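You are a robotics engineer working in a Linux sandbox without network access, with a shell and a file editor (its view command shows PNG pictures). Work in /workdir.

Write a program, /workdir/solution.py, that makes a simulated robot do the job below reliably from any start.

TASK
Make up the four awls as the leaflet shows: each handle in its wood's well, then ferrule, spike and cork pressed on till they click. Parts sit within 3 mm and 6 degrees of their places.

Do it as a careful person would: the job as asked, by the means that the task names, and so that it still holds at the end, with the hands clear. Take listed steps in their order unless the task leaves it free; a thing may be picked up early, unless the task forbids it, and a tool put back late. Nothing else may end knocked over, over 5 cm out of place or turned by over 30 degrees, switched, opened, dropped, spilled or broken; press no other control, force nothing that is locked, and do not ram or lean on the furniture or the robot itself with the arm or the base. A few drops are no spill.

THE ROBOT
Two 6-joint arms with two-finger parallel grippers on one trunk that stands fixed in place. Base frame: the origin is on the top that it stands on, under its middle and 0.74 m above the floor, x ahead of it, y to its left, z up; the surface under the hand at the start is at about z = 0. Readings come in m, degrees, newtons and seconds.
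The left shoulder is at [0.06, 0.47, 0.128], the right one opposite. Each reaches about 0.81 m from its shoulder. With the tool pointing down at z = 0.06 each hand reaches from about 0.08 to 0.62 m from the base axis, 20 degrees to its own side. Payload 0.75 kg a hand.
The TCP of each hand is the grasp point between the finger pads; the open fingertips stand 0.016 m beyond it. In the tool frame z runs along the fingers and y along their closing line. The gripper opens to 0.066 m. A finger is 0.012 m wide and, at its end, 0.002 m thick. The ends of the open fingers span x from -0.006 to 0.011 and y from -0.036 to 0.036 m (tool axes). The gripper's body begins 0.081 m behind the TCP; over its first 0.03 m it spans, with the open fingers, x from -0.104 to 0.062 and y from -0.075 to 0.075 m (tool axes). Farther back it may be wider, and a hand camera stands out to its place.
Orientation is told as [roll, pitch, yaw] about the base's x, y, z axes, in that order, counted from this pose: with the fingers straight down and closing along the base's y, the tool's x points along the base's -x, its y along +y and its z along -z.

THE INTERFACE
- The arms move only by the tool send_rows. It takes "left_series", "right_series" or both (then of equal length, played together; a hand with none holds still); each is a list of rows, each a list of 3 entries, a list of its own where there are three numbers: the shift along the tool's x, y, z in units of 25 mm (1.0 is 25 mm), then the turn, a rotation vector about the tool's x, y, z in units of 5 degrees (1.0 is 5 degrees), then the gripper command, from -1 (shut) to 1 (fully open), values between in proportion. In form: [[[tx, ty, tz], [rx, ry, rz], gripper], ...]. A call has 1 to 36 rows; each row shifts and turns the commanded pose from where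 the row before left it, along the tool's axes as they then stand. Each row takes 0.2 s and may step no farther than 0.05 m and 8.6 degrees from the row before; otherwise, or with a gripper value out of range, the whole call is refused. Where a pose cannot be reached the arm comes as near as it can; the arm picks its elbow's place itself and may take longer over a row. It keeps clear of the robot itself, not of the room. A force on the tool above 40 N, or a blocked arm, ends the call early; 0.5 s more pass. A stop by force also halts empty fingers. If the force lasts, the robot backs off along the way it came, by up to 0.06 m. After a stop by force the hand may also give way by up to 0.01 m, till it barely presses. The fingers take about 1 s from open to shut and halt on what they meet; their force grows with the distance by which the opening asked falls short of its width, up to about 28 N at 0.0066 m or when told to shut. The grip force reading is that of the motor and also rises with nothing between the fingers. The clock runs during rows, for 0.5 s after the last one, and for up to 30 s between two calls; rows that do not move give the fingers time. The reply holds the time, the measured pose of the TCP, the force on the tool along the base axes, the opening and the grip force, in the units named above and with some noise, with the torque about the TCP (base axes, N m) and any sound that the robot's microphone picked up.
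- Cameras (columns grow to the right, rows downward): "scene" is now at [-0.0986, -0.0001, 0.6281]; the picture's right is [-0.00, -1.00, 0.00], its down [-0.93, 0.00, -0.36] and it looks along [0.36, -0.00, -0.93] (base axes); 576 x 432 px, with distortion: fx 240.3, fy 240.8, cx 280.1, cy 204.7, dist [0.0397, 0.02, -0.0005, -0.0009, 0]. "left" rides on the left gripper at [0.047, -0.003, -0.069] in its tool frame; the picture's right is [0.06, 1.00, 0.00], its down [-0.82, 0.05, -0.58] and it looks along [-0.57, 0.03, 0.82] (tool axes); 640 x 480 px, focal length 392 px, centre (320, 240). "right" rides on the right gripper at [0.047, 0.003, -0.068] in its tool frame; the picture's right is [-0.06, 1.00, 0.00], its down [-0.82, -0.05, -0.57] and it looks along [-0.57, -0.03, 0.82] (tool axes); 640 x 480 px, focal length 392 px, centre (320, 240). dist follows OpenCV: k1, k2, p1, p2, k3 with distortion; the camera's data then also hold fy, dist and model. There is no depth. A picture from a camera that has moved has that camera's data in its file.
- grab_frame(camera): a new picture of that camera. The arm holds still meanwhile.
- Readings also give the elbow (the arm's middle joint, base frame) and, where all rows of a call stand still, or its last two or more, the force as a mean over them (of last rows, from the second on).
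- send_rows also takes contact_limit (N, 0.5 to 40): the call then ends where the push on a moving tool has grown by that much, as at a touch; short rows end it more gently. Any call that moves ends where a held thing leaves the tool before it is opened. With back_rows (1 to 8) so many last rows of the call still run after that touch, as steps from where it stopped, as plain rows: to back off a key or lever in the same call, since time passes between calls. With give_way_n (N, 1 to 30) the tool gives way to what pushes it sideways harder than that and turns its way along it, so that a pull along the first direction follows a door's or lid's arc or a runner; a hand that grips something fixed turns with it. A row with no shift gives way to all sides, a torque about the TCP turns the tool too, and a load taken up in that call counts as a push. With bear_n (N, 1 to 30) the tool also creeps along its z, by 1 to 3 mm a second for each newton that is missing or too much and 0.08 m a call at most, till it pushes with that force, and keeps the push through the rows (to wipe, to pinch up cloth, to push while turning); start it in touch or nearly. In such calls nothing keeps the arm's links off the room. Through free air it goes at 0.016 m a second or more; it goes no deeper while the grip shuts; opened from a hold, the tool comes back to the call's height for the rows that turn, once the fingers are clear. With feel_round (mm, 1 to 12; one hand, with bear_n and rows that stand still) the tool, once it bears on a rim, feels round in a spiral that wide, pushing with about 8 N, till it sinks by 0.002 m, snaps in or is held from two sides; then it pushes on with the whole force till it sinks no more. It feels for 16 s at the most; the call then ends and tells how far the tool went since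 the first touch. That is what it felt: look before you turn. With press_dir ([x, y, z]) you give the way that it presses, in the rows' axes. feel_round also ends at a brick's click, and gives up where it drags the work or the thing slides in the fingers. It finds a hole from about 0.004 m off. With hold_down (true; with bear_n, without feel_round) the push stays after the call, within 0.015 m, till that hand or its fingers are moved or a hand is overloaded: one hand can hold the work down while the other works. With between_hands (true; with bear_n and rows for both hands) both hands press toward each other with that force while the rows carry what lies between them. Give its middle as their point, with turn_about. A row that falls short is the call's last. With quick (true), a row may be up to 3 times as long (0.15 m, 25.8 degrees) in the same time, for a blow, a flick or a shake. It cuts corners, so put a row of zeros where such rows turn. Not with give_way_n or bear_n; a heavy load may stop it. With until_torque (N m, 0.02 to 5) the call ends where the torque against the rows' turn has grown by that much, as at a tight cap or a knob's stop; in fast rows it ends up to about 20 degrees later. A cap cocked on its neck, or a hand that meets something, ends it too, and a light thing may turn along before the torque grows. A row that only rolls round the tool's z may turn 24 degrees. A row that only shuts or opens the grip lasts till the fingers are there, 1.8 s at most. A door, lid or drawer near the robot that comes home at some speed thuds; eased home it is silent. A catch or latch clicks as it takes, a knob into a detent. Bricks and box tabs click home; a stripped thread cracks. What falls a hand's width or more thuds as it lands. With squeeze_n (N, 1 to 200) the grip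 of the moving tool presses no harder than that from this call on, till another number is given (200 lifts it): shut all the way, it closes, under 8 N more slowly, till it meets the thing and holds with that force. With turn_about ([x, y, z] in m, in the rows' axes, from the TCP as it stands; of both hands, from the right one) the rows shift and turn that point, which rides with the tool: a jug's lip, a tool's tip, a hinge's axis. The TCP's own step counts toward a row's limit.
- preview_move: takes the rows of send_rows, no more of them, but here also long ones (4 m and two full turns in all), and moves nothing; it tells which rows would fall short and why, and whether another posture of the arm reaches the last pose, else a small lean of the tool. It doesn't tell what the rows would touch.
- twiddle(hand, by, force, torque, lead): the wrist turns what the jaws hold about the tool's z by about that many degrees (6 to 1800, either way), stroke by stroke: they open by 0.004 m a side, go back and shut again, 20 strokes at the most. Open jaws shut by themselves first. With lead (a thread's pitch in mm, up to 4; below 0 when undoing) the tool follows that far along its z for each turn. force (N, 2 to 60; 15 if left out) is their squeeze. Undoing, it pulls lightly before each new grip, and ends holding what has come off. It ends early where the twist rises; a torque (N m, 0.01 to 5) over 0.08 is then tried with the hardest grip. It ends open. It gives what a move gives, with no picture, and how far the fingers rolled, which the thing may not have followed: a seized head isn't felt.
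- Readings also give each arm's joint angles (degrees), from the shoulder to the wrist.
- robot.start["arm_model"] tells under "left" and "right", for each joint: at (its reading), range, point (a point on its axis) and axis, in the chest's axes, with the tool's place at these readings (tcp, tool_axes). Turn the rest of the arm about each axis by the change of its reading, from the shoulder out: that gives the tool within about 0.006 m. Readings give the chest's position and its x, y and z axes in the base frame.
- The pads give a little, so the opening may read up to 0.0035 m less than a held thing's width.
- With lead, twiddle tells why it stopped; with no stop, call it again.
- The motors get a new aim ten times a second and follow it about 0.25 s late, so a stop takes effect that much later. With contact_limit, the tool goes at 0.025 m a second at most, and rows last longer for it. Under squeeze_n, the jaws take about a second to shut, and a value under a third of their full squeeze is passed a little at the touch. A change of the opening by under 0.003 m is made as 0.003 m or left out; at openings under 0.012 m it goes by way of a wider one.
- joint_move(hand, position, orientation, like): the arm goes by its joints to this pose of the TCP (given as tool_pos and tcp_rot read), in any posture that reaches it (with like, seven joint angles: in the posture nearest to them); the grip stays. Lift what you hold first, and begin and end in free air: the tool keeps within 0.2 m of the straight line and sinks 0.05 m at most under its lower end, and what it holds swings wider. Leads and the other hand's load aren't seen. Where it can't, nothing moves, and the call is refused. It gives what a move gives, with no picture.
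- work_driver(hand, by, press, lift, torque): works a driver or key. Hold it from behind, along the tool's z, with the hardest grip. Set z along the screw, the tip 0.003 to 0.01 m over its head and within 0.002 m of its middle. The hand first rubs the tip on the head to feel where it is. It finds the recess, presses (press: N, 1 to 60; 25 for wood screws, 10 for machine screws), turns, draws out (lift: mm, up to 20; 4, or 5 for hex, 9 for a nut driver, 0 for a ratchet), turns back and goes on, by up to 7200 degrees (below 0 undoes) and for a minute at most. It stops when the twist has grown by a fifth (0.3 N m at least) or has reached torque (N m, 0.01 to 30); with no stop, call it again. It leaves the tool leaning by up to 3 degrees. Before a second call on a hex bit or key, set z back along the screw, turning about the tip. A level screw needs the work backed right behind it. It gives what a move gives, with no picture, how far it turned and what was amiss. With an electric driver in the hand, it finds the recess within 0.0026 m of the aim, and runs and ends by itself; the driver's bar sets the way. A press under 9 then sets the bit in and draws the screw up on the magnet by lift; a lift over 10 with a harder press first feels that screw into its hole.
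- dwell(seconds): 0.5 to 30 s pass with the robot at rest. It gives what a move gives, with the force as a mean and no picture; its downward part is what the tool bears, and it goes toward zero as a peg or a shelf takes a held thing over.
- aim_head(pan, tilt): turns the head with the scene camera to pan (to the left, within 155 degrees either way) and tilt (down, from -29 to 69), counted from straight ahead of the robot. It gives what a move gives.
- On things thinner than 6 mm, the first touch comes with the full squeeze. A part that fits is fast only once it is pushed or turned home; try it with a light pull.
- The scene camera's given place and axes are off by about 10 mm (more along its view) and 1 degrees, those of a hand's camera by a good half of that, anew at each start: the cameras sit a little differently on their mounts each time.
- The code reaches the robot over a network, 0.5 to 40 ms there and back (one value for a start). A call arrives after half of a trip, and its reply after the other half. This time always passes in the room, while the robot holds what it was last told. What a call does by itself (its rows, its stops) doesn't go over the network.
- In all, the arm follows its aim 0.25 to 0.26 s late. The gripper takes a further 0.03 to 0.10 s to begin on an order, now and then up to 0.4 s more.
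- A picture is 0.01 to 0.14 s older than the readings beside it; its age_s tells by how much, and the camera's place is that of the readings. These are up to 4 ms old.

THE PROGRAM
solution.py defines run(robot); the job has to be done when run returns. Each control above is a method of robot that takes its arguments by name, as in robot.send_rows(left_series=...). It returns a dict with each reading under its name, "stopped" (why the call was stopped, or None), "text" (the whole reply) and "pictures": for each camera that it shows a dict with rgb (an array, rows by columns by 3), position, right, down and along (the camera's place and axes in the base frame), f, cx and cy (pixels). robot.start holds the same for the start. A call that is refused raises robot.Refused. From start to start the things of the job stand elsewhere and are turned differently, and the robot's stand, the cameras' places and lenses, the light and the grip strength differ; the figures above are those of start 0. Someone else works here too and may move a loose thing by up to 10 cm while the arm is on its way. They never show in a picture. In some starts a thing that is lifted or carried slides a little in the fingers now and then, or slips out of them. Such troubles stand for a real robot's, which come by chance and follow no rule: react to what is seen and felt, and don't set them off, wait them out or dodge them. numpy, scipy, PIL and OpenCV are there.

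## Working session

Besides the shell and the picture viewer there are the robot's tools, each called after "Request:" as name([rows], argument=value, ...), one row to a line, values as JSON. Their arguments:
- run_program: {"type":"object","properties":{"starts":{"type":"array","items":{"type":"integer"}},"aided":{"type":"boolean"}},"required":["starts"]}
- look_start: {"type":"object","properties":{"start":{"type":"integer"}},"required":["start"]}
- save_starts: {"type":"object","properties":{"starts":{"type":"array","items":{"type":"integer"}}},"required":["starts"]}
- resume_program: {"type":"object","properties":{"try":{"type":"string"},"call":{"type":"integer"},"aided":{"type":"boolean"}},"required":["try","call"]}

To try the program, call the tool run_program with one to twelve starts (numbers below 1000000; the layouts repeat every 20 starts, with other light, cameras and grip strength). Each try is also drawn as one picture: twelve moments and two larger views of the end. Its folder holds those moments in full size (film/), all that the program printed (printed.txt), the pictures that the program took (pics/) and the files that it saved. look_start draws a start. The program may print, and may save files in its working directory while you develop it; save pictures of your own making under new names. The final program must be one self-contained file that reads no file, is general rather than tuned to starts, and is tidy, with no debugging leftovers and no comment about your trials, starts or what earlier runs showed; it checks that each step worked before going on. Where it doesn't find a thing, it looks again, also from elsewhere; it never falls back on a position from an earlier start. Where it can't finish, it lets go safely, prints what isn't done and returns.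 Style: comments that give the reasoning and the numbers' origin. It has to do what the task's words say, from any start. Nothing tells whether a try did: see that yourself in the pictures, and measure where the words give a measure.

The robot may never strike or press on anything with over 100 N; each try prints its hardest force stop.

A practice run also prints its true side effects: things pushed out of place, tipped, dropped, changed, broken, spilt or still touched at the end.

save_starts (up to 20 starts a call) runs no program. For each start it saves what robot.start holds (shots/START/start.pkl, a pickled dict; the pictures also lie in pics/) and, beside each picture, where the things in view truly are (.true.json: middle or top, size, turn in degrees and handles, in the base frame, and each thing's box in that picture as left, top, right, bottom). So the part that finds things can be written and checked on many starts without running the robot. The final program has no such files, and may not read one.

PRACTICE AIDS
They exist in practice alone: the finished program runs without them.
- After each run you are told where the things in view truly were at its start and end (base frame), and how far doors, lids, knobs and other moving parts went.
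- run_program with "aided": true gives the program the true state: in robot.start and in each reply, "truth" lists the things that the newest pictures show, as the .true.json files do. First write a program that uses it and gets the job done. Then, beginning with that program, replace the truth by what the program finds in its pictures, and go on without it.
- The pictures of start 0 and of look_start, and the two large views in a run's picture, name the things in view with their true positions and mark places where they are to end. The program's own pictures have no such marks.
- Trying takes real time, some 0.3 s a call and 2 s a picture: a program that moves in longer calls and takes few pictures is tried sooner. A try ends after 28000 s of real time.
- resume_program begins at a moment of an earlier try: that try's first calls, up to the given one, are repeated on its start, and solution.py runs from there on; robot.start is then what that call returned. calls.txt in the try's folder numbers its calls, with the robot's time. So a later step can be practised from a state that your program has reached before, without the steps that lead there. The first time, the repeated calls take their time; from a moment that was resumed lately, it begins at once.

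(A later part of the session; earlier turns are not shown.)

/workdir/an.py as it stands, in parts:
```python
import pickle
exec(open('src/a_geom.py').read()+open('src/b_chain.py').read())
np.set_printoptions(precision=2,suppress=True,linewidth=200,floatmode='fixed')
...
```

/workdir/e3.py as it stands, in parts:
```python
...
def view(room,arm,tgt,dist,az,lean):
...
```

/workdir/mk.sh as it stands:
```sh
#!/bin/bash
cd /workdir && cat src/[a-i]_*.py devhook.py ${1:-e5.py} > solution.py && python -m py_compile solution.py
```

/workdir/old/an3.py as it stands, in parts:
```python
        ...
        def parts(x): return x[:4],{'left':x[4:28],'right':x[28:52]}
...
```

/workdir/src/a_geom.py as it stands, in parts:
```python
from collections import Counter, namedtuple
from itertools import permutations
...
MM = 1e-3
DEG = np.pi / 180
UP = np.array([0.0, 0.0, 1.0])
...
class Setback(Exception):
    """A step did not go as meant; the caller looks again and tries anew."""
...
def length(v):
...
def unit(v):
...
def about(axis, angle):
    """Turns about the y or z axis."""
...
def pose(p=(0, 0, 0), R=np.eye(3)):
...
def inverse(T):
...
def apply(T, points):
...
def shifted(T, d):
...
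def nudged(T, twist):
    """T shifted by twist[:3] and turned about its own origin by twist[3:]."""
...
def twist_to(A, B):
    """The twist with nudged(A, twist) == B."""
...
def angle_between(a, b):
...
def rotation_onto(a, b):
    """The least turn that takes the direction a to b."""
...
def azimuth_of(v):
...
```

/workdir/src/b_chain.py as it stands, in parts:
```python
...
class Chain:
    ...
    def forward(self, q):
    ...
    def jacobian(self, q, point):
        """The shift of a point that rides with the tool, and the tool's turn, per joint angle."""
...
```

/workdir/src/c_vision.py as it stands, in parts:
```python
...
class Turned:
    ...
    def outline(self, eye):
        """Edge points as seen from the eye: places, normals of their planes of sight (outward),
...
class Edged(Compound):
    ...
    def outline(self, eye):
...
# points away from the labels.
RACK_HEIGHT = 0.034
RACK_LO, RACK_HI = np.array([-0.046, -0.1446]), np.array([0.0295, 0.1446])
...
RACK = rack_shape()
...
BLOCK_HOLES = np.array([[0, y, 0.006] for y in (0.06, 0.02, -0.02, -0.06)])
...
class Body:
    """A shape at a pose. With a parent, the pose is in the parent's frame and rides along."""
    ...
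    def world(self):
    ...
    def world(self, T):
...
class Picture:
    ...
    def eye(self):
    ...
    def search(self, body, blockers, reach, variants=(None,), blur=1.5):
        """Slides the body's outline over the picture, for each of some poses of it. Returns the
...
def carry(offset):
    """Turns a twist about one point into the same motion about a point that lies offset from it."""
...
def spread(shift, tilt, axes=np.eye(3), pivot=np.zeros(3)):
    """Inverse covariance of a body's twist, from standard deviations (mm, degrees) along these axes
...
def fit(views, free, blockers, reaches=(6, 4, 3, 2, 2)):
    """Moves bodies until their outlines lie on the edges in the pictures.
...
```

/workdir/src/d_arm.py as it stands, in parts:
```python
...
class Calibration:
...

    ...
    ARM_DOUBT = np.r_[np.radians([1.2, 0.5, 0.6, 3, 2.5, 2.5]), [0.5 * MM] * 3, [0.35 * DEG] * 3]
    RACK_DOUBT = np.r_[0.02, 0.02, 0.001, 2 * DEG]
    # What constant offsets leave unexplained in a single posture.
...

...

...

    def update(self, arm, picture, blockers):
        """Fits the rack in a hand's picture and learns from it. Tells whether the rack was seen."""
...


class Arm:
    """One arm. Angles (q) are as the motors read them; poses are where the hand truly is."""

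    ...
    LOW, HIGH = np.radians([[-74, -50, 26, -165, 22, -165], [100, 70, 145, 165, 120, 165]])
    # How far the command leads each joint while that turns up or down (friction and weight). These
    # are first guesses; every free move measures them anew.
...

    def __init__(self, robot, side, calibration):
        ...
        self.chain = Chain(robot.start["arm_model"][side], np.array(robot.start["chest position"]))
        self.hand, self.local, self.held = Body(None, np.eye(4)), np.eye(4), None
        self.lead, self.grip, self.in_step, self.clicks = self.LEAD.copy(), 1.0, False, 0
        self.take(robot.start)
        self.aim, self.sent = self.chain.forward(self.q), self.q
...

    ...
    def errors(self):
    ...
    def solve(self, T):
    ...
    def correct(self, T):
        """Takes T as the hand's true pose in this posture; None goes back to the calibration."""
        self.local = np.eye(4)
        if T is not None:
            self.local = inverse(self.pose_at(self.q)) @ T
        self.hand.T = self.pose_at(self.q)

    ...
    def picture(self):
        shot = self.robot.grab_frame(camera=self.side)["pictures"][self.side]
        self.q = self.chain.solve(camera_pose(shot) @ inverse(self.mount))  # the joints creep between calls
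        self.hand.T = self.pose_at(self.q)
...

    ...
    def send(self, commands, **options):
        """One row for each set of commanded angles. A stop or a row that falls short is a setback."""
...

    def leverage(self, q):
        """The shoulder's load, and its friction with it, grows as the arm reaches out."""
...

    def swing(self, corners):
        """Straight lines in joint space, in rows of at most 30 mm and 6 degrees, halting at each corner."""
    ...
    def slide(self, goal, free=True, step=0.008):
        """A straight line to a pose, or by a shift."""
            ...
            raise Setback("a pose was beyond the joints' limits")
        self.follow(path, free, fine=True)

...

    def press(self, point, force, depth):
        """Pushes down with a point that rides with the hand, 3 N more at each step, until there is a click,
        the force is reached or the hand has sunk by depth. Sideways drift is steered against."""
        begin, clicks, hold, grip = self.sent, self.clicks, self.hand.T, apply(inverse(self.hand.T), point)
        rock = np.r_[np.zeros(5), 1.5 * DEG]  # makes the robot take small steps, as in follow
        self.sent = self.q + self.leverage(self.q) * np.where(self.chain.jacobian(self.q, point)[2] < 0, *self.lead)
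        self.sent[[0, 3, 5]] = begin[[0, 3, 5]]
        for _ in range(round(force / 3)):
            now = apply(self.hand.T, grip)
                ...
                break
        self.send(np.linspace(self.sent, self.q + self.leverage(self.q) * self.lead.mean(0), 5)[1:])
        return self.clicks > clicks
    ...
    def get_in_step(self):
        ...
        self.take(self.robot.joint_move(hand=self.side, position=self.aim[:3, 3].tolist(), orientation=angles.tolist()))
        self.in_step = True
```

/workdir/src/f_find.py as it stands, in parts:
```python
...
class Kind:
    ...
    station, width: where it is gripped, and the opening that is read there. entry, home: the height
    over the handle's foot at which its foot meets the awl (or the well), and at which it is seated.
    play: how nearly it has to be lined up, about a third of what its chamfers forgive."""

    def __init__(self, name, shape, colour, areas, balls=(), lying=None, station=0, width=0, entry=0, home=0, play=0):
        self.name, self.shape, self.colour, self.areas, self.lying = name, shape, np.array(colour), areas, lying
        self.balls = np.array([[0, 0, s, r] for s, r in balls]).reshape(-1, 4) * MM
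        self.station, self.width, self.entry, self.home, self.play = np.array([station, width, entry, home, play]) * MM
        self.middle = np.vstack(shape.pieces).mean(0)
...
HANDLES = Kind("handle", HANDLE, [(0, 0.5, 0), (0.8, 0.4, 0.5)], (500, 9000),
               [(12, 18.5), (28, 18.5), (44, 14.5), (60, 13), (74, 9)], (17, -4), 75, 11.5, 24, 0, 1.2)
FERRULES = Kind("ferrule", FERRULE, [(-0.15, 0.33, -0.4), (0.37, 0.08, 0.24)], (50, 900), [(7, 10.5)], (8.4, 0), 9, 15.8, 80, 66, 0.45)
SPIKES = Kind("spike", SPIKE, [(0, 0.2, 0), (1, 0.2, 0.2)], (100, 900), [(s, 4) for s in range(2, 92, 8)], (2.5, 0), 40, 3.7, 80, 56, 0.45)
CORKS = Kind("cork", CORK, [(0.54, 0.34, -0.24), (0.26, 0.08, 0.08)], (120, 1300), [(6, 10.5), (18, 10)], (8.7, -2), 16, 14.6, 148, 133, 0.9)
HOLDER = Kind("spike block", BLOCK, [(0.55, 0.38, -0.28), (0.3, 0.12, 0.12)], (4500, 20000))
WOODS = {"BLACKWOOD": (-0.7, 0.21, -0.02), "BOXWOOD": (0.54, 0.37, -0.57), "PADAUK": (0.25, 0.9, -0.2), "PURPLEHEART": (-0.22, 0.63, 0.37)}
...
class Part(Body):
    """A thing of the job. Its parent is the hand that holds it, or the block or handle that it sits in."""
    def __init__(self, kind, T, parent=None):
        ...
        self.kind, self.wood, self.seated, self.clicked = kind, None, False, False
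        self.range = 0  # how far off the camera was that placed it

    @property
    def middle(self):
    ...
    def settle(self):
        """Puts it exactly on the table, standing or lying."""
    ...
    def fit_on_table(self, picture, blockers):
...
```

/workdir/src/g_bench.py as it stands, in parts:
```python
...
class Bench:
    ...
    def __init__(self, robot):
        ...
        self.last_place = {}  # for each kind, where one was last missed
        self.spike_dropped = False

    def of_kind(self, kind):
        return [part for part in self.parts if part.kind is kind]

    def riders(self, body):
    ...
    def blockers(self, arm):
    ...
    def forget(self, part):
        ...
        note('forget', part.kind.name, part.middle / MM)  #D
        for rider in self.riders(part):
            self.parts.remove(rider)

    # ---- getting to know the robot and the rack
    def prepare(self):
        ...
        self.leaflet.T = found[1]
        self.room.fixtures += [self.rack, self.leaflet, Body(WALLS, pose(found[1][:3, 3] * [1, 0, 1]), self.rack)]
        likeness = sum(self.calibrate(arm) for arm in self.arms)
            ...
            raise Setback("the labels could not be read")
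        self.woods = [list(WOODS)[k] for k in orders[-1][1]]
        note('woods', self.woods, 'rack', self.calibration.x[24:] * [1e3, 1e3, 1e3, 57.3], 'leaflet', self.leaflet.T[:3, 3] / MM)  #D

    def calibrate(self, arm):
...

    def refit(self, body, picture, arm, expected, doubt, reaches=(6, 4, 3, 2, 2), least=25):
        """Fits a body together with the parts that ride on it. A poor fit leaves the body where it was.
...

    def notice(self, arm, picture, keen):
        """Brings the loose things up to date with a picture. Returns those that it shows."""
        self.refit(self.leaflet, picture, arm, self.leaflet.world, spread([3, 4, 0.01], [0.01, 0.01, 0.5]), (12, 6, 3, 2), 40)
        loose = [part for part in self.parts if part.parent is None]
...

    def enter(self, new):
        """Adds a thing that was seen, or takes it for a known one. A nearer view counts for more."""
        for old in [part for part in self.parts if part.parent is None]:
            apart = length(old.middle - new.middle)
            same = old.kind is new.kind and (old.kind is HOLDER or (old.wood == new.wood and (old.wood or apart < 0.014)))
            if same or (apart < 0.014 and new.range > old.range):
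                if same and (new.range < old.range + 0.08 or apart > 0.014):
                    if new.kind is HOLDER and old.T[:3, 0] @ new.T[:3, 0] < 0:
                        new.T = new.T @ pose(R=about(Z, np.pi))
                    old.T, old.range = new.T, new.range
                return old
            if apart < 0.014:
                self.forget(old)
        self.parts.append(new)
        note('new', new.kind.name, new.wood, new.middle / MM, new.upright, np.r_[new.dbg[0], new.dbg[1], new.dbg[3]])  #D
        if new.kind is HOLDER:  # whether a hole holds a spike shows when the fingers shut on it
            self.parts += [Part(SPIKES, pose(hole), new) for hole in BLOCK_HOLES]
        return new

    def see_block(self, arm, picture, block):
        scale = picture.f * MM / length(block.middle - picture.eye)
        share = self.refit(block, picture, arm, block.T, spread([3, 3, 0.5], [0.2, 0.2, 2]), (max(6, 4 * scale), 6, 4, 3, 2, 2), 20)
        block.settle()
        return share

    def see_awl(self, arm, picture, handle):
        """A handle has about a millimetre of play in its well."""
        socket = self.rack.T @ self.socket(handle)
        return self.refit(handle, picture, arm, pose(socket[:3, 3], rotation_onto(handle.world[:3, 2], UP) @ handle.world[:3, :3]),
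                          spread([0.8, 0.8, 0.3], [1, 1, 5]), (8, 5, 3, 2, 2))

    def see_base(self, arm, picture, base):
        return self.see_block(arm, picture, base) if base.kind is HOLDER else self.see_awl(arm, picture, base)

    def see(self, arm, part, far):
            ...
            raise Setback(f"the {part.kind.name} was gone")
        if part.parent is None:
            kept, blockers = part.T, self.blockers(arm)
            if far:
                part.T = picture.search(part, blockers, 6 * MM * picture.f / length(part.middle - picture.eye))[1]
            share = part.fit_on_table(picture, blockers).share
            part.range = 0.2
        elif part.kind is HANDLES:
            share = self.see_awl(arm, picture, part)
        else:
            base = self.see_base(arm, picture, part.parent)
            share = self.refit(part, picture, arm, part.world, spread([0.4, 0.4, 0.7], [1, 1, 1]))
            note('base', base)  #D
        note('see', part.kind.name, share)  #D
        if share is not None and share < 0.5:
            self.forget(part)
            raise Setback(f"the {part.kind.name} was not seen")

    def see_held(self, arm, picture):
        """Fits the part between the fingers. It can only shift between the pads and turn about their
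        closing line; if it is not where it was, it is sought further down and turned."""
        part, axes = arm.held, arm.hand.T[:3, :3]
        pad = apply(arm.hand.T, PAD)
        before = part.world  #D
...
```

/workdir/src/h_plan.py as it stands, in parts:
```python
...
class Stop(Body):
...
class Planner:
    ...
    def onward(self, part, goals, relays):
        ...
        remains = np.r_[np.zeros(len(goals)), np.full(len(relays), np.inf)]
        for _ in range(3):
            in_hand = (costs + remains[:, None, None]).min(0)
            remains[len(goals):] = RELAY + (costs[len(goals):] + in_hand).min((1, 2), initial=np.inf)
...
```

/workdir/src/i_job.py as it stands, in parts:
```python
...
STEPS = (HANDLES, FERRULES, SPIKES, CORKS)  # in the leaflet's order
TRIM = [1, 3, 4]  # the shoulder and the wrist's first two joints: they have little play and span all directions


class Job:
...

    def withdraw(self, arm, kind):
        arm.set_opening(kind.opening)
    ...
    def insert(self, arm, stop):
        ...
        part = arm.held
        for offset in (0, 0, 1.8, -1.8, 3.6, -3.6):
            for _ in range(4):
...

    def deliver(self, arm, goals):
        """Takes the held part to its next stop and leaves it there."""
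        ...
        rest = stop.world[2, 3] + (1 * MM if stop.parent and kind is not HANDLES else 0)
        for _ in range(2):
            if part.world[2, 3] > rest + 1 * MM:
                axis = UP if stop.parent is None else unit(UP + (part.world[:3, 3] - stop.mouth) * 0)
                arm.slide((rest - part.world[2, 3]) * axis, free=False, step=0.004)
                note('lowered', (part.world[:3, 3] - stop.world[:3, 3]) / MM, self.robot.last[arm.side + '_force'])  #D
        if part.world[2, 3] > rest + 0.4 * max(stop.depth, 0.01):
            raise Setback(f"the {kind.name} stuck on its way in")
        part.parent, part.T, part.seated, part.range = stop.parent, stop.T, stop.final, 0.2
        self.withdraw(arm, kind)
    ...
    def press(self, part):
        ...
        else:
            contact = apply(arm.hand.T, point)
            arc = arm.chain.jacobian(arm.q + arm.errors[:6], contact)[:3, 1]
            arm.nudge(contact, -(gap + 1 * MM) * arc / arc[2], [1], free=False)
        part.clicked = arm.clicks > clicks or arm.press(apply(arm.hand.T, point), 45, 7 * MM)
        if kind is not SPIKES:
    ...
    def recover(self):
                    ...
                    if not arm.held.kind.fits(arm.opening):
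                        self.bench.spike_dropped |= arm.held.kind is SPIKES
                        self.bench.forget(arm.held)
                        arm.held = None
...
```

```bash
cd /workdir && grep -n "plan spike" runs/025_start8/printed.txt | head -3; awk '/plan spike/{c++} c>=1' runs/025_start8/printed.txt | grep -v "look \|^Setback" | head -150 | cut -c1-150
```

```text
412:[380] plan spike [ 386.1 -152.9   53.6] left 3.57 [ 0.0 40.0  2.2]
492:[436] plan spike [ 427.6 -263.4   53.6] right 3.82 [1.0 5.0 0.2]
499:[440] plan spike [ 414.1 -225.8   53.6] right 3.80 [1.0 5.0 0.2]
[380] plan spike [ 386.1 -152.9   53.6] left 3.57 [ 0.0 40.0  2.2]
[382] base 0.93
[382] see spike 0.89
[382] approach spike True [-0.2  3.2 -0.1  0.0  0.0  0.0]
[384] base 0.95
[384] see spike 0.93
[384] approach spike False [ 0.9 -1.0  0.0  0.0  0.0  0.0]
[385] trim [ 2.1 -0.7  2.9]
[386] trim [ 1.5 -1.2  5.3]
[387] trim [ 0.7 -0.5  1.0]
[389] grip spike 3.60
[392] held 0.88 [ 0.8 -1.2  0.6 -0.8 -0.7 -0.0]
[392] stop True [317.3 185.9  66.4] [ 0.0 -0.0  1.0] 1.36 q [-34.5   5.3 117.9 -45.2  36.2  82.7]
[394] held 0.96 [ 0.1 -0.4 -0.6  0.2 -0.0 -0.0]
[396] held 0.95 [ 0.1 -0.2 -0.1 -0.3 -0.1  0.0]
[396] line up [-1.2 -2.9 -2.0] axis [0.2 0.0]
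[398] held 0.96 [-0.0  0.1 -0.1 -0.2 -0.0  0.0]
[398] line up [-1.7 -2.5  1.0] axis [1.2 0.4]
[400] held 0.98 [ 0.0 -0.0 -0.0 -0.3 -0.1  0.0]
[400] line up [-1.6 -0.6  1.9] axis [2.3 1.1]
[402] held 0.96 [ 0.0 -0.2  0.0 -0.3 -0.1  0.0]
[402] line up [-2.2  0.3 -0.3] axis [2.7 2.0]
[404] dipped [0.6 1.4 0.1] [-1.1, 3.6, 7.3]
[405] held 0.93 [-0.3  0.8 -0.1  0.6  0.2 -0.0]
[405] dipped seen [ 0.9  2.9 -1.2]
[407] held 0.95 [ 0.2 -0.5  0.1 -0.4 -0.1  0.0]
[407] line up [-4.5 -2.2 -1.0] axis [ 0.5 -0.1]
[409] held 0.97 [ 0.0 -0.1  0.1 -0.3 -0.1  0.0]
[409] line up [-1.4  0.3  1.4] axis [2.3 0.7]
[411] held 0.95 [ 0.1 -0.2  0.0 -0.1 -0.0  0.0]
[411] line up [-1.7 -0.4  0.6] axis [2.2 0.7]
[413] held 0.94 [ 0.0 -0.1 -0.0 -0.1 -0.0  0.0]
[413] line up [-1.0  1.4 -0.5] axis [2.6 1.4]
[415] dipped [ 0.7 -0.8 -0.6] [-1.1, -0.1, 0.8]
[416] held 0.93 [-0.1  0.2  0.1  0.2  0.1 -0.0]
[416] dipped seen [ 1.7 -0.0 -1.2]
[418] held 0.96 [ 0.0 -0.0 -0.0 -0.0 -0.0  0.0]
[418] line up [-3.6 -0.9  0.5] axis [2.9 1.0]
[420] held 0.95 [-0.1  0.1  0.0  0.2  0.1 -0.0]
[420] line up [-0.5 -3.2  1.4] axis [ 0.5 -0.3]
[422] held 0.95 [ 0.1 -0.2 -0.1  0.1  0.0 -0.0]
[422] line up [-1.1  0.6  0.6] axis [1.4 0.7]
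[424] held 0.95 [ 0.0 -0.1 -0.0 -0.1 -0.0  0.0]
[424] line up [-0.9  0.4  0.3] axis [1.3 0.6]
[426] dipped [ 0.7 -2.4 -5.6] [-1.7, 1.1, -1.5]
[427] held 0.92 [-0.2  0.7 -0.0  0.5  0.1 -0.0]
[427] dipped seen [ 0.7 -2.2 -6.7]
[428] lowered [-0.3 -2.6  4.0] [-4.0, 0.8, 0.4]
[429] lowered [-0.3 -2.8  2.7] [-0.7, 1.1, -1.1]
[431] press plan left 0.34 0.00
[431] press plan right 2.71 50.00
[433] base 0.78
[433] see spike 0.54
[433] approach spike True [ 0.1 -0.6 -0.4  0.0  0.0  0.0]
[435] base 0.76
[435] see spike 0.38
[435] forget spike [317.7 187.5 113.8]
[435] SETBACK the spike was not seen
[436] plan spike [ 427.6 -263.4   53.6] right 3.82 [1.0 5.0 0.2]
[439] base 0.13
[439] see spike 0.47
[439] forget spike [ 427.6 -263.4   53.6]
[439] SETBACK the spike was not seen
[440] plan spike [ 414.1 -225.8   53.6] right 3.80 [1.0 5.0 0.2]
[442] base 0.10
[442] see spike 0.45
[442] forget spike [ 414.1 -225.8   53.6]
[442] SETBACK the spike was not seen
[443] plan spike [ 400.6 -188.2   53.6] right 3.72 [1.0 5.0 0.1]
[445] base 0.98
[445] see spike 0.85
[445] approach spike True [-3.7  0.7 -0.3  0.0  0.0  0.0]
[447] base 0.90
[447] see spike 0.92
[447] approach spike False [ 0.7 -0.5 -0.0  0.0  0.0  0.0]
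[448] trim [-0.6  2.6  1.1]
[449] trim [-0.4  0.5 -0.5]
[450] trim [ 0.2 -0.0  0.3]
[451] grip spike 3.60
[454] held 0.91 [ 0.1 -0.2  1.5 -0.6  0.3  0.0]
[454] stop False [318.4  -6.3  66.6] [ 0.0 -0.0  1.0] 3.64 q [60.9 45.1 50.9  0.3 78.4  0.2]
[456] held 0.86 [-0.2 -0.3  0.2  0.2 -0.2 -0.0]
[458] held 0.86 [ 0.1  0.2 -0.0  0.0  0.0 -0.0]
[458] line up [1.5 0.1 4.1] axis [0.3 0.6]
[460] held 0.94 [-0.0 -0.0 -0.3 -0.1  0.0 -0.0]
[460] line up [-0.4  0.1 -1.5] axis [-0.3  0.4]
[462] held 0.89 [-0.0  0.0  0.1 -0.1  0.1 -0.0]
[462] line up [0.1 0.2 3.3] axis [0.3 0.9]
[464] held 0.88 [-0.0 -0.1 -0.0 -0.1  0.1  0.0]
[464] line up [-0.5 -0.1  1.1] axis [0.3 0.9]
[466] dipped [-0.8 -0.6 -7.4] [-1.7, -1.9, -1.1]
[467] held 0.90 [-0.4 -0.7  0.1 -0.6  0.4 -0.0]
[467] dipped seen [-0.4  0.0 -7.1]
[468] lowered [0.2 0.8 1.6] [0.5, 1.1, 2.7]
[470] plan spike [318.9  -7.2 114.0] left 0.65 [ 0.0 10.0  0.1]
[473] base 0.95
[473] see spike 0.97
[473] approach spike True [-1.1  0.3 -0.1  0.0  0.0  0.0]
[475] base 0.91
[475] see spike 0.90
[475] approach spike False [ 0.3 -0.3  0.5  0.0  0.0  0.0]
[476] trim [ 1.2  1.7 -0.4]
[477] trim [ 2.2 -0.6  1.9]
[478] trim [ 0.9  1.0 -5.5]
[480] grip spike 3.60
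[483] held 0.90 [ 0.7 -1.3  0.1 -1.3 -0.7  0.0]
[483] stop True [316.9 186.5  66.2] [0.0 0.0 1.0] 0.06 q [-49.2  14.4  97.4   3.2  59.4 -11.4]
[485] held 0.93 [-0.4  0.2  0.7  0.4  0.6 -0.0]
[487] held 0.95 [-0.1  0.1  0.2  0.0  0.0  0.0]
[487] line up [-0.4 -1.4  0.1] axis [-0.0  0.2]
[489] held 0.91 [-0.0  0.1  0.1 -0.1 -0.2  0.0]
[489] line up [0.8 1.1 0.2] axis [0.3 0.8]
[491] held 0.90 [-0.0 -0.0  0.1 -0.1 -0.1  0.0]
[491] line up [-0.1 -1.1 -1.3] axis [-0.2  0.8]
[493] held 0.88 [-0.1  0.1  0.1  0.0 -0.0  0.0]
[493] line up [1.0 1.2 0.1] axis [0.2 1.2]
[495] dipped [-1.2  0.2  1.2] [-3.1, 2.9, 5.2]
[496] held 0.95 [-0.2  0.1  0.1  0.1  0.1 -0.0]
[496] dipped seen [-0.8  0.9  0.9]
[498] held 0.96 [ 0.2 -0.1 -0.1 -0.1 -0.1  0.0]
[498] line up [-1.3 -0.2 -0.5] axis [-0.1  1.1]
[500] held 0.94 [ 0.1 -0.0  0.1  0.0  0.0 -0.0]
[500] line up [-0.3 -0.1  0.9] axis [0.4 1.0]
[501] dipped [-1.1 -1.2  1.1] [-1.9, 1.9, 6.6]
[502] held 0.95 [-0.0  0.1  0.1 -0.1 -0.3  0.0]
[502] dipped seen [-0.4 -0.2  1.0]
[504] held 0.95 [-0.0 -0.0  0.0 -0.0  0.0 -0.0]
[504] line up [ 1.8 -1.2 -0.0] axis [0.2 1.3]
[506] held 0.87 [-0.1  0.2  0.1  0.1  0.1 -0.0]
[506] line up [-0.7 -1.5  1.8] axis [-0.1  1.1]
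[508] held 0.96 [ 0.1 -0.1 -0.1 -0.1 -0.0  0.0]
[508] line up [-0.6 -0.2  1.9] axis [-0.1  1.8]
[510] held 0.92 [-0.0 -0.0  0.0  0.0  0.1 -0.0]
[510] line up [0.7 0.1 1.4] axis [0.1 2.1]
[512] dipped [-0.1 -0.9  1.1] [-2.0, 2.3, 5.9]
[513] held 0.93 [-0.2  0.2  0.1  0.0 -0.1  0.0]
[513] dipped seen [ 0.3 -0.7  1.3]
[515] held 0.96 [ 0.1 -0.1 -0.1 -0.1 -0.0  0.0]
[515] line up [-2.2  1.6  0.4] axis [-0.5  1.9]
[517] held 0.83 [-0.3  0.1  0.0 -0.0  0.1 -0.0]
[517] line up [-0.3 -0.2  0.6] axis [-0.1  1.7]
[518] dipped [-2.0  0.0  1.2] [-0.7, -0.4, 9.6]
[519] held 0.95 [ 0.2 -0.0  0.1 -0.1 -0.3  0.0]
[519] dipped seen [-0.5  0.1  1.1]
[521] held 0.88 [ 0.0 -0.0 -0.0 -0.0 -0.1  0.0]
[521] line up [ 2.8 -3.3  1.4] axis [-0.4  1.6]
[523] held 0.96 [ 0.0 -0.1 -0.2  0.1  0.3 -0.0]
[523] line up [ 0.9 -0.2  0.8] axis [-0.6  2.3]
[525] held 0.93 [ 0.1 -0.1 -0.1 -0.0  0.0 -0.0]
[525] line up [ 0.2 -1.4  0.6] axis [-1.0  2.3]
```

```bash
cd /workdir && cp -r src old/src_0430 && python - <<'E'
import re
def sub(f,a,b,n=1):
    s=open(f).read(); assert s.count(a)>=1,(f,a); assert n!=1 or s.count(a)==1,(f,a,s.count(a)); open(f,'w').write(s.replace(a,b))
def between(f,a,b,new):
    s=open(f).read(); i=s.index(a); j=s.index(b,i) if b else len(s); open(f,'w').write(s[:i]+new+s[j:])
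sub('src/a_geom.py','from collections import Counter, namedtuple','from collections import namedtuple')
sub('src/c_vision.py','RACK_HEIGHT = 0.034','RACK_HEIGHT = 0.0322')
sub('src/f_find.py','75, 11.5, 24, 0, 1.2)','75, 11.5, 22.2, 0)')
sub('src/f_find.py','80, 66, 0.45)','80, 66)'); sub('src/f_find.py','80, 56, 0.45)','80, 56)'); sub('src/f_find.py','148, 133, 0.9)','148, 133)')
sub('src/f_find.py','''is seated.
    play: how nearly it has to be lined up, about a third of what its chamfers forgive."""''','is seated."""')
sub('src/f_find.py','home=0, play=0)','home=0)')
sub('src/f_find.py','self.station, self.width, self.entry, self.home, self.play = np.array([station, width, entry, home, play]) * MM','self.station, self.width, self.entry, self.home = np.array([station, width, entry, home]) * MM')
sub('src/f_find.py','''        self.range = 0  # how far off the camera was that placed it
''','''        self.range = 0  # how far off the camera was that placed it
        self.doubts = 0  # how many pictures in a row have not shown it where it should be
''')
f='src/d_arm.py'
sub(f,'RACK_DOUBT = np.r_[0.02, 0.02, 0.001, 2 * DEG]','RACK_DOUBT = np.r_[0.02, 0.02, 0.2 * MM, 2 * DEG]')
between(f,'    def update(self, arm, picture, blockers):','class Arm:','''    def fix_rack(self):
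        """From here on the rack defines the frame, so that what has been found stays where it is."""
        self.P -= self.P[:, 24:] @ np.linalg.solve(self.P[24:, 24:], self.P[24:])

    def update(self, arm, picture, blockers):
        """Fits the rack in a hand's picture and corrects the hand's pose by it. Tells whether the rack was seen."""
        corrected = arm.hand.T if arm.corrected else None
        arm.correct(None)
        rack, hand = self.rack.T, arm.hand.T
        arm_to_rack = carry(rack[:3, 3] - hand[:3, 3])
        H = np.zeros((6, 28))
        H[:3, 24:27], H[5, 27] = np.eye(3), 1
        H[:, arm.slot] = -arm_to_rack @ np.c_[arm.chain.jacobian(arm.q + arm.errors[:6], hand[:3, 3]), np.kron(np.eye(2), hand[:3, :3])]
        S = H @ self.P @ H.T + arm_to_rack @ np.diag(self.POSTURE_DOUBT ** 2) @ arm_to_rack.T
        seen, reaches = Body(RACK, rack), (7, 5, 3, 2, 2)
        if np.sqrt(S.diagonal()[:3].max()) > 2 * MM:
            ray = unit(rack[:3, 3] - picture.eye)
            guesses = [nudged(rack, np.r_[ray * depth * MM, 0, 0, yaw * DEG]) for depth in (-15, 0, 15) for yaw in (-4, 0, 4)]
            seen.T, reaches = picture.search(seen, blockers, 70, guesses, blur=4)[1], (14, 10) + reaches
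        [quality], C = fit([(picture, seen)], [(seen, rack, np.linalg.inv(S))], blockers, reaches)
        if quality.share < 0.75 or quality.count < 60:
            arm.correct(corrected)
            return False
        if corrected is None:  # further pictures in the same posture would count the same error again
            K = self.P @ H.T @ np.linalg.inv(S)
            self.x += K @ twist_to(rack, seen.T)
            self.P -= K @ (S - C) @ K.T
            self.rack.T = pose(self.x[24:27], about(Z, self.x[27]))
        # What remains belongs to this posture: the hand takes it up until it next travels.
        arm.correct(self.rack.T @ inverse(seen.T) @ hand)
        return True


''')
between(f,'    # How far the command leads each joint','    WIDEST','''    # The joints are springs (N m per radian) that sag under the arm's weight (N at the elbow, the wrist and
    # 0.1 m beyond it) and stick until the command leads them by an angle, plus a share of their sag.
    # These figures are a least-squares fit to small moves in many postures.
    STIFFNESS, WEIGHTS = np.array([43, 265, 227, 78, 37, 10.4]), (10.5, 4.3, 3.2)
    STICKING, SHARE = np.radians([0.095, 0.58, 0.42, 0.064, 0.106, 0.2]), np.array([0, 0.405, 0, 0.2, 0.2, 0])
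''')
sub(f,'''        self.hand, self.local, self.held = Body(None, np.eye(4)), np.eye(4), None
        self.lead, self.grip, self.in_step, self.clicks = self.LEAD.copy(), 1.0, False, 0
''','''        self.hand, self.local, self.corrected, self.held = Body(None, np.eye(4)), np.eye(4), False, None
        self.grip, self.clicks, self.in_step, self.slides = 1.0, 0, False, 0
''')
sub(f,'''        self.local = np.eye(4)
        if T is not None:
''','''        self.local, self.corrected = np.eye(4), T is not None
        if self.corrected:
''')
sub(f,'''        shot = self.robot.grab_frame(camera=self.side)["pictures"][self.side]
''','''        reply = self.robot.grab_frame(camera=self.side)
        shot = reply["pictures"][self.side]
        self.clicks += "snap" in str(reply.get("heard"))
''')
between(f,'    def leverage(self, q):','    def swing(self','''    def band(self, q):
        """The middle and half the width of the band of commands within which the joints stay at these angles."""
        frames, elbow, wrist = self.chain.frames(q)
        loads = zip(self.WEIGHTS, (elbow, wrist, wrist + 0.1 * frames[5][:, 2]), (2, 3, 6))
        sag = sum(weight * self.chain.jacobian(q, place)[2] * (np.arange(6) < bearers) for weight, place, bearers in loads) / self.STIFFNESS
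        return q + sag, self.STICKING + self.SHARE * np.abs(sag)

    def follow(self, path, fine=False):
        """Goes through these angles. Each joint's command keeps to the band's edge while the joint moves, and
        for two more rows as it lags. Then it returns to the middle, where the joint does not creep on."""
        path = np.array([self.q, *path] + [path[-1]] * 3)
        steps = np.diff(path, axis=0)
        moving = np.sign(steps) * (np.abs(steps) > 0.004 * DEG)
        way = moving.copy()
        for lag in (1, 2):
            way[lag:] = np.where(way[lag:], way[lag:], moving[:-lag])
        middle, half = np.swapaxes([self.band(q) for q in path[1:]], 0, 1)
        commands = middle + way * half
        if fine:  # the robot ignores steps of about a millimetre, unless the tool also turns a little
            commands[-3::-2, 5] -= 1 * DEG
        self.send(commands)

''')
between(f,'        self.follow(path, free, fine=True)','    def press(self','''        before = self.q
        self.follow(path, fine=True)
        note('slid', twist_to(self.chain.forward(path[-1]), self.chain.forward(self.q)) * TW, (self.q - path[-1]) / DEG * 10, (path[-1] - before) / DEG) if free else 0  #D
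        if free and np.abs(self.q - before)[1:3].min() > 0.3 * DEG:
            # A steady miss means that the robot's commanded pose is not quite the one kept here.
            self.slides += 1
            self.aim = shifted(self.aim, (self.chain.forward(self.q) - self.chain.forward(path[-1]))[:3, 3] / min(5, 1 + self.slides))

    def trim(self, point, goal, beyond=0.0):
        """Takes a point that rides with the hand to a goal nearby, and on downward by beyond. The wrist's first two
        joints line it up, then the shoulder moves alone: these have little play, and friction holds the others."""
        J = self.chain.jacobian(self.q + self.errors[:6], point)[:3]
        wrist, shoulder = np.zeros((2, 6))
        shoulder[1], *wrist[3:5] = np.linalg.solve(J[:, [1, 3, 4]], goal - point)
        shoulder[1] -= beyond / J[2, 1]
        shares = np.linspace(0, 1, 3 + int(length(J @ shoulder) / 0.003))[:, None]
        self.follow([self.q + wrist / 2, self.q + wrist, *(self.q + wrist + shoulder * shares)], fine=True)

    def lift(self, point, height):
        """Raises or lowers a point that rides with the hand by the shoulder alone."""
        self.trim(point, point, -height)

''')
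sub(f,'''        begin, clicks, hold, grip = self.sent, self.clicks, self.hand.T, apply(inverse(self.hand.T), point)''','''        clicks, hold, grip = self.clicks, self.hand.T, apply(inverse(self.hand.T), point)''')
between(f,'        self.sent = self.q + self.leverage(self.q) * np.where','        for _ in range(round(force / 3)):','''        middle, half = self.band(self.q)
        self.sent = middle - half * np.sign(self.chain.jacobian(self.q, point)[2]) * [0, 1, 1, 0, 1, 0]
''')
sub(f,'self.q + self.leverage(self.q) * self.lead.mean(0)','self.band(self.q)[0]',2)
sub(f,'        self.in_step = True','        self.in_step, self.slides = True, 0')
E
cat > devhook.py <<'E'


# ======== development only ========
import pickle, time, sys, os, traceback, io, base64
np.set_printoptions(precision=1, suppress=True, linewidth=190, floatmode='fixed')
TW = np.array([1e3, 1e3, 1e3, 57.3, 57.3, 57.3])
DEV = {}
def note(*a):
    r = DEV.get('robot')
    print('[%d]' % r.n if r else '', *[('%.2f' % x if isinstance(x, (float, np.floating)) else x) for x in a], flush=True)
def draw(pic, bodies, blockers, gain=None):
    im = np.clip(pic.rgb[:, :, ::-1] * (gain or min(2.5, 215 / np.percentile(pic.rgb, 95))), 0, 255).astype('u1')
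    for b in bodies:
        col = (0, 0, 255) if isinstance(b, Part) and b.kind is HANDLES else (255, 0, 255) if isinstance(b, Part) else (0, 255, 0)
        px = np.round(pic.outline(b, blockers)[1]).astype(int); im[px[:, 1], px[:, 0]] = col
    return im[::-1, ::-1].copy()
def _names(): return {k: v for k, v in globals().items() if isinstance(v, (type, Kind, Turned, Compound)) and k[0] != '_' and k[0].isupper() and k != 'Rotation'}
def freeze(o):
    ids = {id(v): k for k, v in _names().items()}
    class P(pickle.Pickler):
        def persistent_id(self, x): return 'robot' if isinstance(x, Logged) else ids.get(id(x))
    f = io.BytesIO(); P(f).dump(o); return f.getvalue()
def thaw(data, robot):
    class U(pickle.Unpickler):
        def persistent_load(self, k): return robot if k == 'robot' else globals()[k]
    return U(io.BytesIO(data)).load()
class Abort(BaseException): pass
class Logged:
    """Logs every call; replays a log when there is no real robot."""
    def __init__(self, robot, replay=None, n=0):
        self.real, self.replay, self.n = robot, replay, n
        self.log = {}; self.start = self.last = robot.start if robot else replay[n][2]; self.Refused = getattr(robot, 'Refused', KeyError); self.spent = 0
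        self.log[n] = ('start', {}, {k: v for k, v in self.start.items()}); self.checks = {}; self.truth = []; self.pending = None; self.job = None; self.stop_at = None; DEV['robot'] = self
    def flush(self):
        if self.pending and self.job and self.real:
            n, arm, pic = self.pending; b = self.job.bench
            cv2.imwrite('o%04d.png' % n, draw(pic, [arm.hand, b.rack] + b.parts, b.blockers(arm)), [cv2.IMWRITE_PNG_COMPRESSION, 1])
        self.pending = None
    def check(self):
        self.checks[self.n] = freeze(self.job)
    def __getattr__(self, name):
        def call(**kw):
            self.flush(); n = self.n + 1
            if self.real is None:
                if n not in self.replay or self.replay[n][0] != name or n == self.stop_at: raise Abort(n, name)
                rep = self.replay[n][2]
                for s in rep.get('pictures', {}).values():
                    if isinstance(s['rgb'], bytes): s['rgb'] = cv2.imdecode(np.frombuffer(s['rgb'], 'u1'), 1)
            else:
                t = time.time()
                try: rep = getattr(self.real, name)(**kw)
                except self.Refused as e:
                    note('REFUSED', name, e); raise
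                self.spent += time.time() - t
                small = dict(rep); small['pictures'] = {k: dict(s, rgb=cv2.imencode('.png', s['rgb'])[1].tobytes()) for k, s in (rep.get('pictures') or {}).items()} if name == 'grab_frame' else {}
                self.log[n] = (name, kw, small)
            self.n = n
            if name != 'grab_frame': self.last = rep
            elif rep.get('truth'): self.truth = rep['truth']
            if rep.get('stopped') or rep.get('heard'): note('!!', rep.get('stopped'), rep.get('heard'))
            return rep
        return call
_picture, _advance, _recover = Arm.picture, Job.advance, Job.recover
def _pic(self):
    p = _picture(self); self.robot.pending = (self.robot.n, self, p); DEV['pic'] = p; DEV['arm'] = self; return p
def _adv(self, kind):
    self.robot.check(); return _advance(self, kind)
def _rec(self):
    DEV['setbacks'] = DEV.get('setbacks', 0) + 1
    if DEV['setbacks'] > DEV.get('most', 8): raise Abort('too many setbacks')
    return _recover(self)
Arm.picture, Job.advance, Job.recover = _pic, _adv, _rec
def dev_run(robot, body, state=None, n=0):
    robot = Logged(robot, n=n); t0 = time.time(); c0 = time.process_time()
    job = robot.job = thaw(state, robot) if state else Job(robot)
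    try: body(job)
    except (Exception, Abort): traceback.print_exc(file=sys.stdout)
    finally:
        robot.flush(); robot.check(); pickle.dump(robot.checks, open('checks.pkl', 'wb')); pickle.dump(robot.log, open('log.pkl', 'wb'))
        print('spent %.0f of %.0f s, cpu %.0f, calls %d, t %.0f' % (robot.spent, time.time() - t0, time.process_time() - c0, robot.n, robot.last['t'])); print(' ' * 2700)
E
cat > e5.py <<'E'
def run(robot):
    dev_run(robot, lambda job: job.run())
E
cat > e7.py <<'E'
def run(robot):
    def body(job):
        b = job.bench; b.prepare(); job.robot.check()
        b.search(lambda: all(len(b.of_kind(k)) >= 4 for k in STEPS))
        note('found', [len(b.of_kind(k)) for k in STEPS])
    dev_run(robot, body)
E
```

```text
(no output)
```

```bash
cd /workdir && cat > ed.py <<'E'
def sub(f,a,b,n=1):
    s=open(f).read(); assert s.count(a)>=1,(f,a); assert n!=1 or s.count(a)==1,(f,a,s.count(a)); open(f,'w').write(s.replace(a,b))
def between(f,a,b,new):
    s=open(f).read(); assert s.count(a)==1,(f,a,s.count(a)); i=s.index(a); j=s.index(b,i) if b else len(s); open(f,'w').write(s[:i]+new+s[j:])
A,B,C,D,E,F,G,H,I=['src/'+n for n in 'a_geom.py b_chain.py c_vision.py d_arm.py e_room.py f_find.py g_bench.py h_plan.py i_job.py'.split()]
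E
python - <<'EE'
from ed import *
sub(G,'''        self.spike_dropped = False
''','''        self.spike_dropped = False
        # The block and what stands in it, for as long as its place is not known.
        self.block = Part(HOLDER, np.eye(4))
        self.stock = [self.block] + [Part(SPIKES, pose(hole), self.block) for hole in BLOCK_HOLES]
''')
sub(G,'''        for rider in self.riders(part):
            self.parts.remove(rider)
''','''        if part is self.block:
            self.stock = self.riders(part)
        self.spike_dropped |= part.kind is SPIKES
        for rider in self.riders(part):
            self.parts.remove(rider)
''')
sub(G,"self.room.fixtures += [self.rack,","self.room.fixtures = [self.rack,")
sub(G,'''        self.woods = [list(WOODS)[k] for k in orders[-1][1]]
''','''        self.woods = [list(WOODS)[k] for k in orders[-1][1]]
        self.calibration.fix_rack()
''')
between(G,'    def refit(self, body','    def notice(self','''    def refit(self, body, picture, arm, expected, doubt, slack=0.0, reaches=(6, 4, 3, 2, 2), least=25):
        """Fits a body together with the parts that ride on it, if need be after sliding it by up to slack. A poor fit
        leaves it where it was. Returns the share of its outline that was found, or None if too little is in view."""
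        kept, blockers = body.T, self.blockers(arm)
        views = [(picture, part) for part in [body] + [part for part in self.parts if part.parent is body]]
        quality = fit(views, [(body, expected, doubt)], blockers, reaches)[0][0]
        if slack and quality.share < 0.8:
            first, body.T = body.T, kept
            body.world = picture.search(body, blockers, slack * picture.f / length(body.middle - picture.eye), blur=2)[1]
            again = fit(views, [(body, expected, doubt)], blockers, reaches)[0][0]
            note('  slid', body.kind.name, quality.share, again.share)  #D
            quality, body.T = (again, body.T) if again.closeness > quality.closeness + 0.05 else (quality, first)
        share = quality.share if quality.count >= least * quality.share > 0 else None
        if share is None or share < 0.55:
            body.T = kept
        return share

''')
sub(G,"spread([3, 4, 0.01], [0.01, 0.01, 0.5]), (12, 6, 3, 2), 40)","spread([3, 4, 0.01], [0.01, 0.01, 0.5]), 0, (12, 6, 3, 2), 40)")
between(G,'    def enter(self, new):','    def see_base(','''    def enter(self, new):
        """Adds a thing that was seen, or takes it for a known one. A nearer view counts for more."""
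        if new.kind is HOLDER:  # it looks the same either way round
            self.block.T = new.T @ pose(R=about(Z, np.pi * (self.block.T[:3, 0] @ new.T[:3, 0] < 0)))
            self.parts += self.stock
            self.stock = []
            note('block', new.middle / MM, azimuth_of(self.block.T[:3, 0]) / DEG, np.r_[new.dbg[0], new.dbg[1], new.dbg[3]])  #D
            return self.block
        for old in [part for part in self.parts if part.parent is None and part is not self.block]:
            apart = length(old.middle - new.middle)
            same = old.kind is new.kind and old.wood == new.wood and (old.wood or apart < 0.014)
            if same or (apart < 0.014 and new.range > old.range):
                if same and (new.range < old.range + 0.08 or apart > 0.014):
                    old.T, old.range = new.T, new.range
                return old
            if apart < 0.014:
                self.forget(old)
        self.parts.append(new)
        note('new', new.kind.name, new.wood, new.middle / MM, new.upright, np.r_[new.dbg[0], new.dbg[1], new.dbg[3]])  #D
        return new

    def see_block(self, arm, picture, block):
        scale = picture.f * MM / length(block.middle - picture.eye)  # pixels per mm
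        share = self.refit(block, picture, arm, block.T, spread([3, 3, 0.5], [0.2, 0.2, 2]), 0.012, (max(6, 4 * scale), 6, 4, 3, 2, 2), 20)
        block.settle()
        return share

    def see_awl(self, arm, picture, handle):
        """A handle has about a millimetre of play in its well."""
        socket = self.rack.T @ self.socket(handle)
        return self.refit(handle, picture, arm, pose(socket[:3, 3], rotation_onto(handle.world[:3, 2], UP) @ handle.world[:3, :3]),
                          spread([0.8, 0.8, 0.3], [1, 1, 5]), 4 * MM, (8, 5, 3, 2, 2))

''')
between(G,'        if part.parent is None:\n            kept, blockers','    def see_held(','''        if part.parent is None:
            blockers = self.blockers(arm)
            if far:
                part.T = picture.search(part, blockers, 6 * MM * picture.f / length(part.middle - picture.eye))[1]
            share, part.range = part.fit_on_table(picture, blockers).share, 0.2
        elif part.kind is HANDLES:
            share = self.see_awl(arm, picture, part)
        else:
            base = self.see_base(arm, picture, part.parent)
            share = self.refit(part, picture, arm, part.world, spread([0.5, 0.5, 0.7], [1, 1, 1]), 4 * MM)
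            note('base', base, 'part', share, (part.T[:3, 3]) / MM, part.T[:2, 2] / DEG)  #D
            if not far and share is not None:  # it was there a moment ago
                share = max(share, base or 0)
        note('see', part.kind.name, share)  #D
        part.doubts = part.doubts + 1 if share is not None and share < 0.5 else 0
        # A part that sits in something hardly gets away, so it takes more views to give it up.
        if part.doubts > (2 if part.parent else 0):
            self.forget(part)
        if part.doubts:
            raise Setback(f"the {part.kind.name} was not seen")

''')
sub(I,'''TRIM = [1, 3, 4]  # the shoulder and the wrist's first two joints: they have little play and span all directions
''','')
between(I,'        for _ in range(3):\n            pad = apply','    def withdraw','''        for _ in range(2):
            pad, goal = apply(arm.hand.T, PAD), apply(T, PAD) + gap * UP
            note('trim', (goal - pad) / MM)  #D
            if length(goal - pad) < 1.2 * MM:  # every move errs by about half of that
                break
            arm.trim(pad, goal)

''')
between(I,'        for offset in (0, 0, 1.8','    def deliver(','''        for offset in (0, 0, 1.5, -1.5, 3, -3):
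            picture = self.size_up(arm, stop)
            for _ in range(2):
                note('line up', (stop.mouth + HOVER * UP - part.world[:3, 3]) / MM, 'axis', part.world[:2, 2] / DEG)  #D
                if length(stop.mouth + HOVER * UP - part.world[:3, 3]) < 3 * MM and angle_between(part.world[:3, 2], UP) < 2 * DEG:
                    break
                arm.slide(self.over(arm, stop, HOVER))
                picture = self.size_up(arm, stop)
            foot = part.world[:3, 3]
            arm.trim(foot, stop.mouth + offset * MM * unit((foot - picture.eye) * [1, 1, 0]), 6 * MM)
            note('dipped', offset, (part.world[:3, 3] - stop.mouth) / MM, self.robot.last[arm.side + '_force'])  #D
            self.size_up(arm, stop)
            note('dipped seen', (part.world[:3, 3] - stop.mouth) / MM)  #D
            if part.world[2, 3] < stop.mouth[2] - 3 * MM:
                return
            arm.lift(part.world[:3, 3], stop.mouth[2] + HOVER - part.world[2, 3])
        raise Setback(f"the {part.kind.name} would not go in")

''')
sub(I,'''                axis = UP if stop.parent is None else unit(UP + (part.world[:3, 3] - stop.mouth) * 0)
                arm.slide((rest - part.world[2, 3]) * axis, free=False, step=0.004)
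''','''                arm.slide((rest - part.world[2, 3]) * UP, free=False, step=0.004)
''')
between(I,'            contact = apply(arm.hand.T, point)','        part.clicked = arm.clicks','''            arm.lift(apply(arm.hand.T, point), -gap - 1 * MM)
''')
sub(I,'45, 7 * MM)','45, 9 * MM)')
sub(I,'''                        self.bench.spike_dropped |= arm.held.kind is SPIKES
''','')
EE
./mk.sh e7.py && echo ok
```

```text
ok
```

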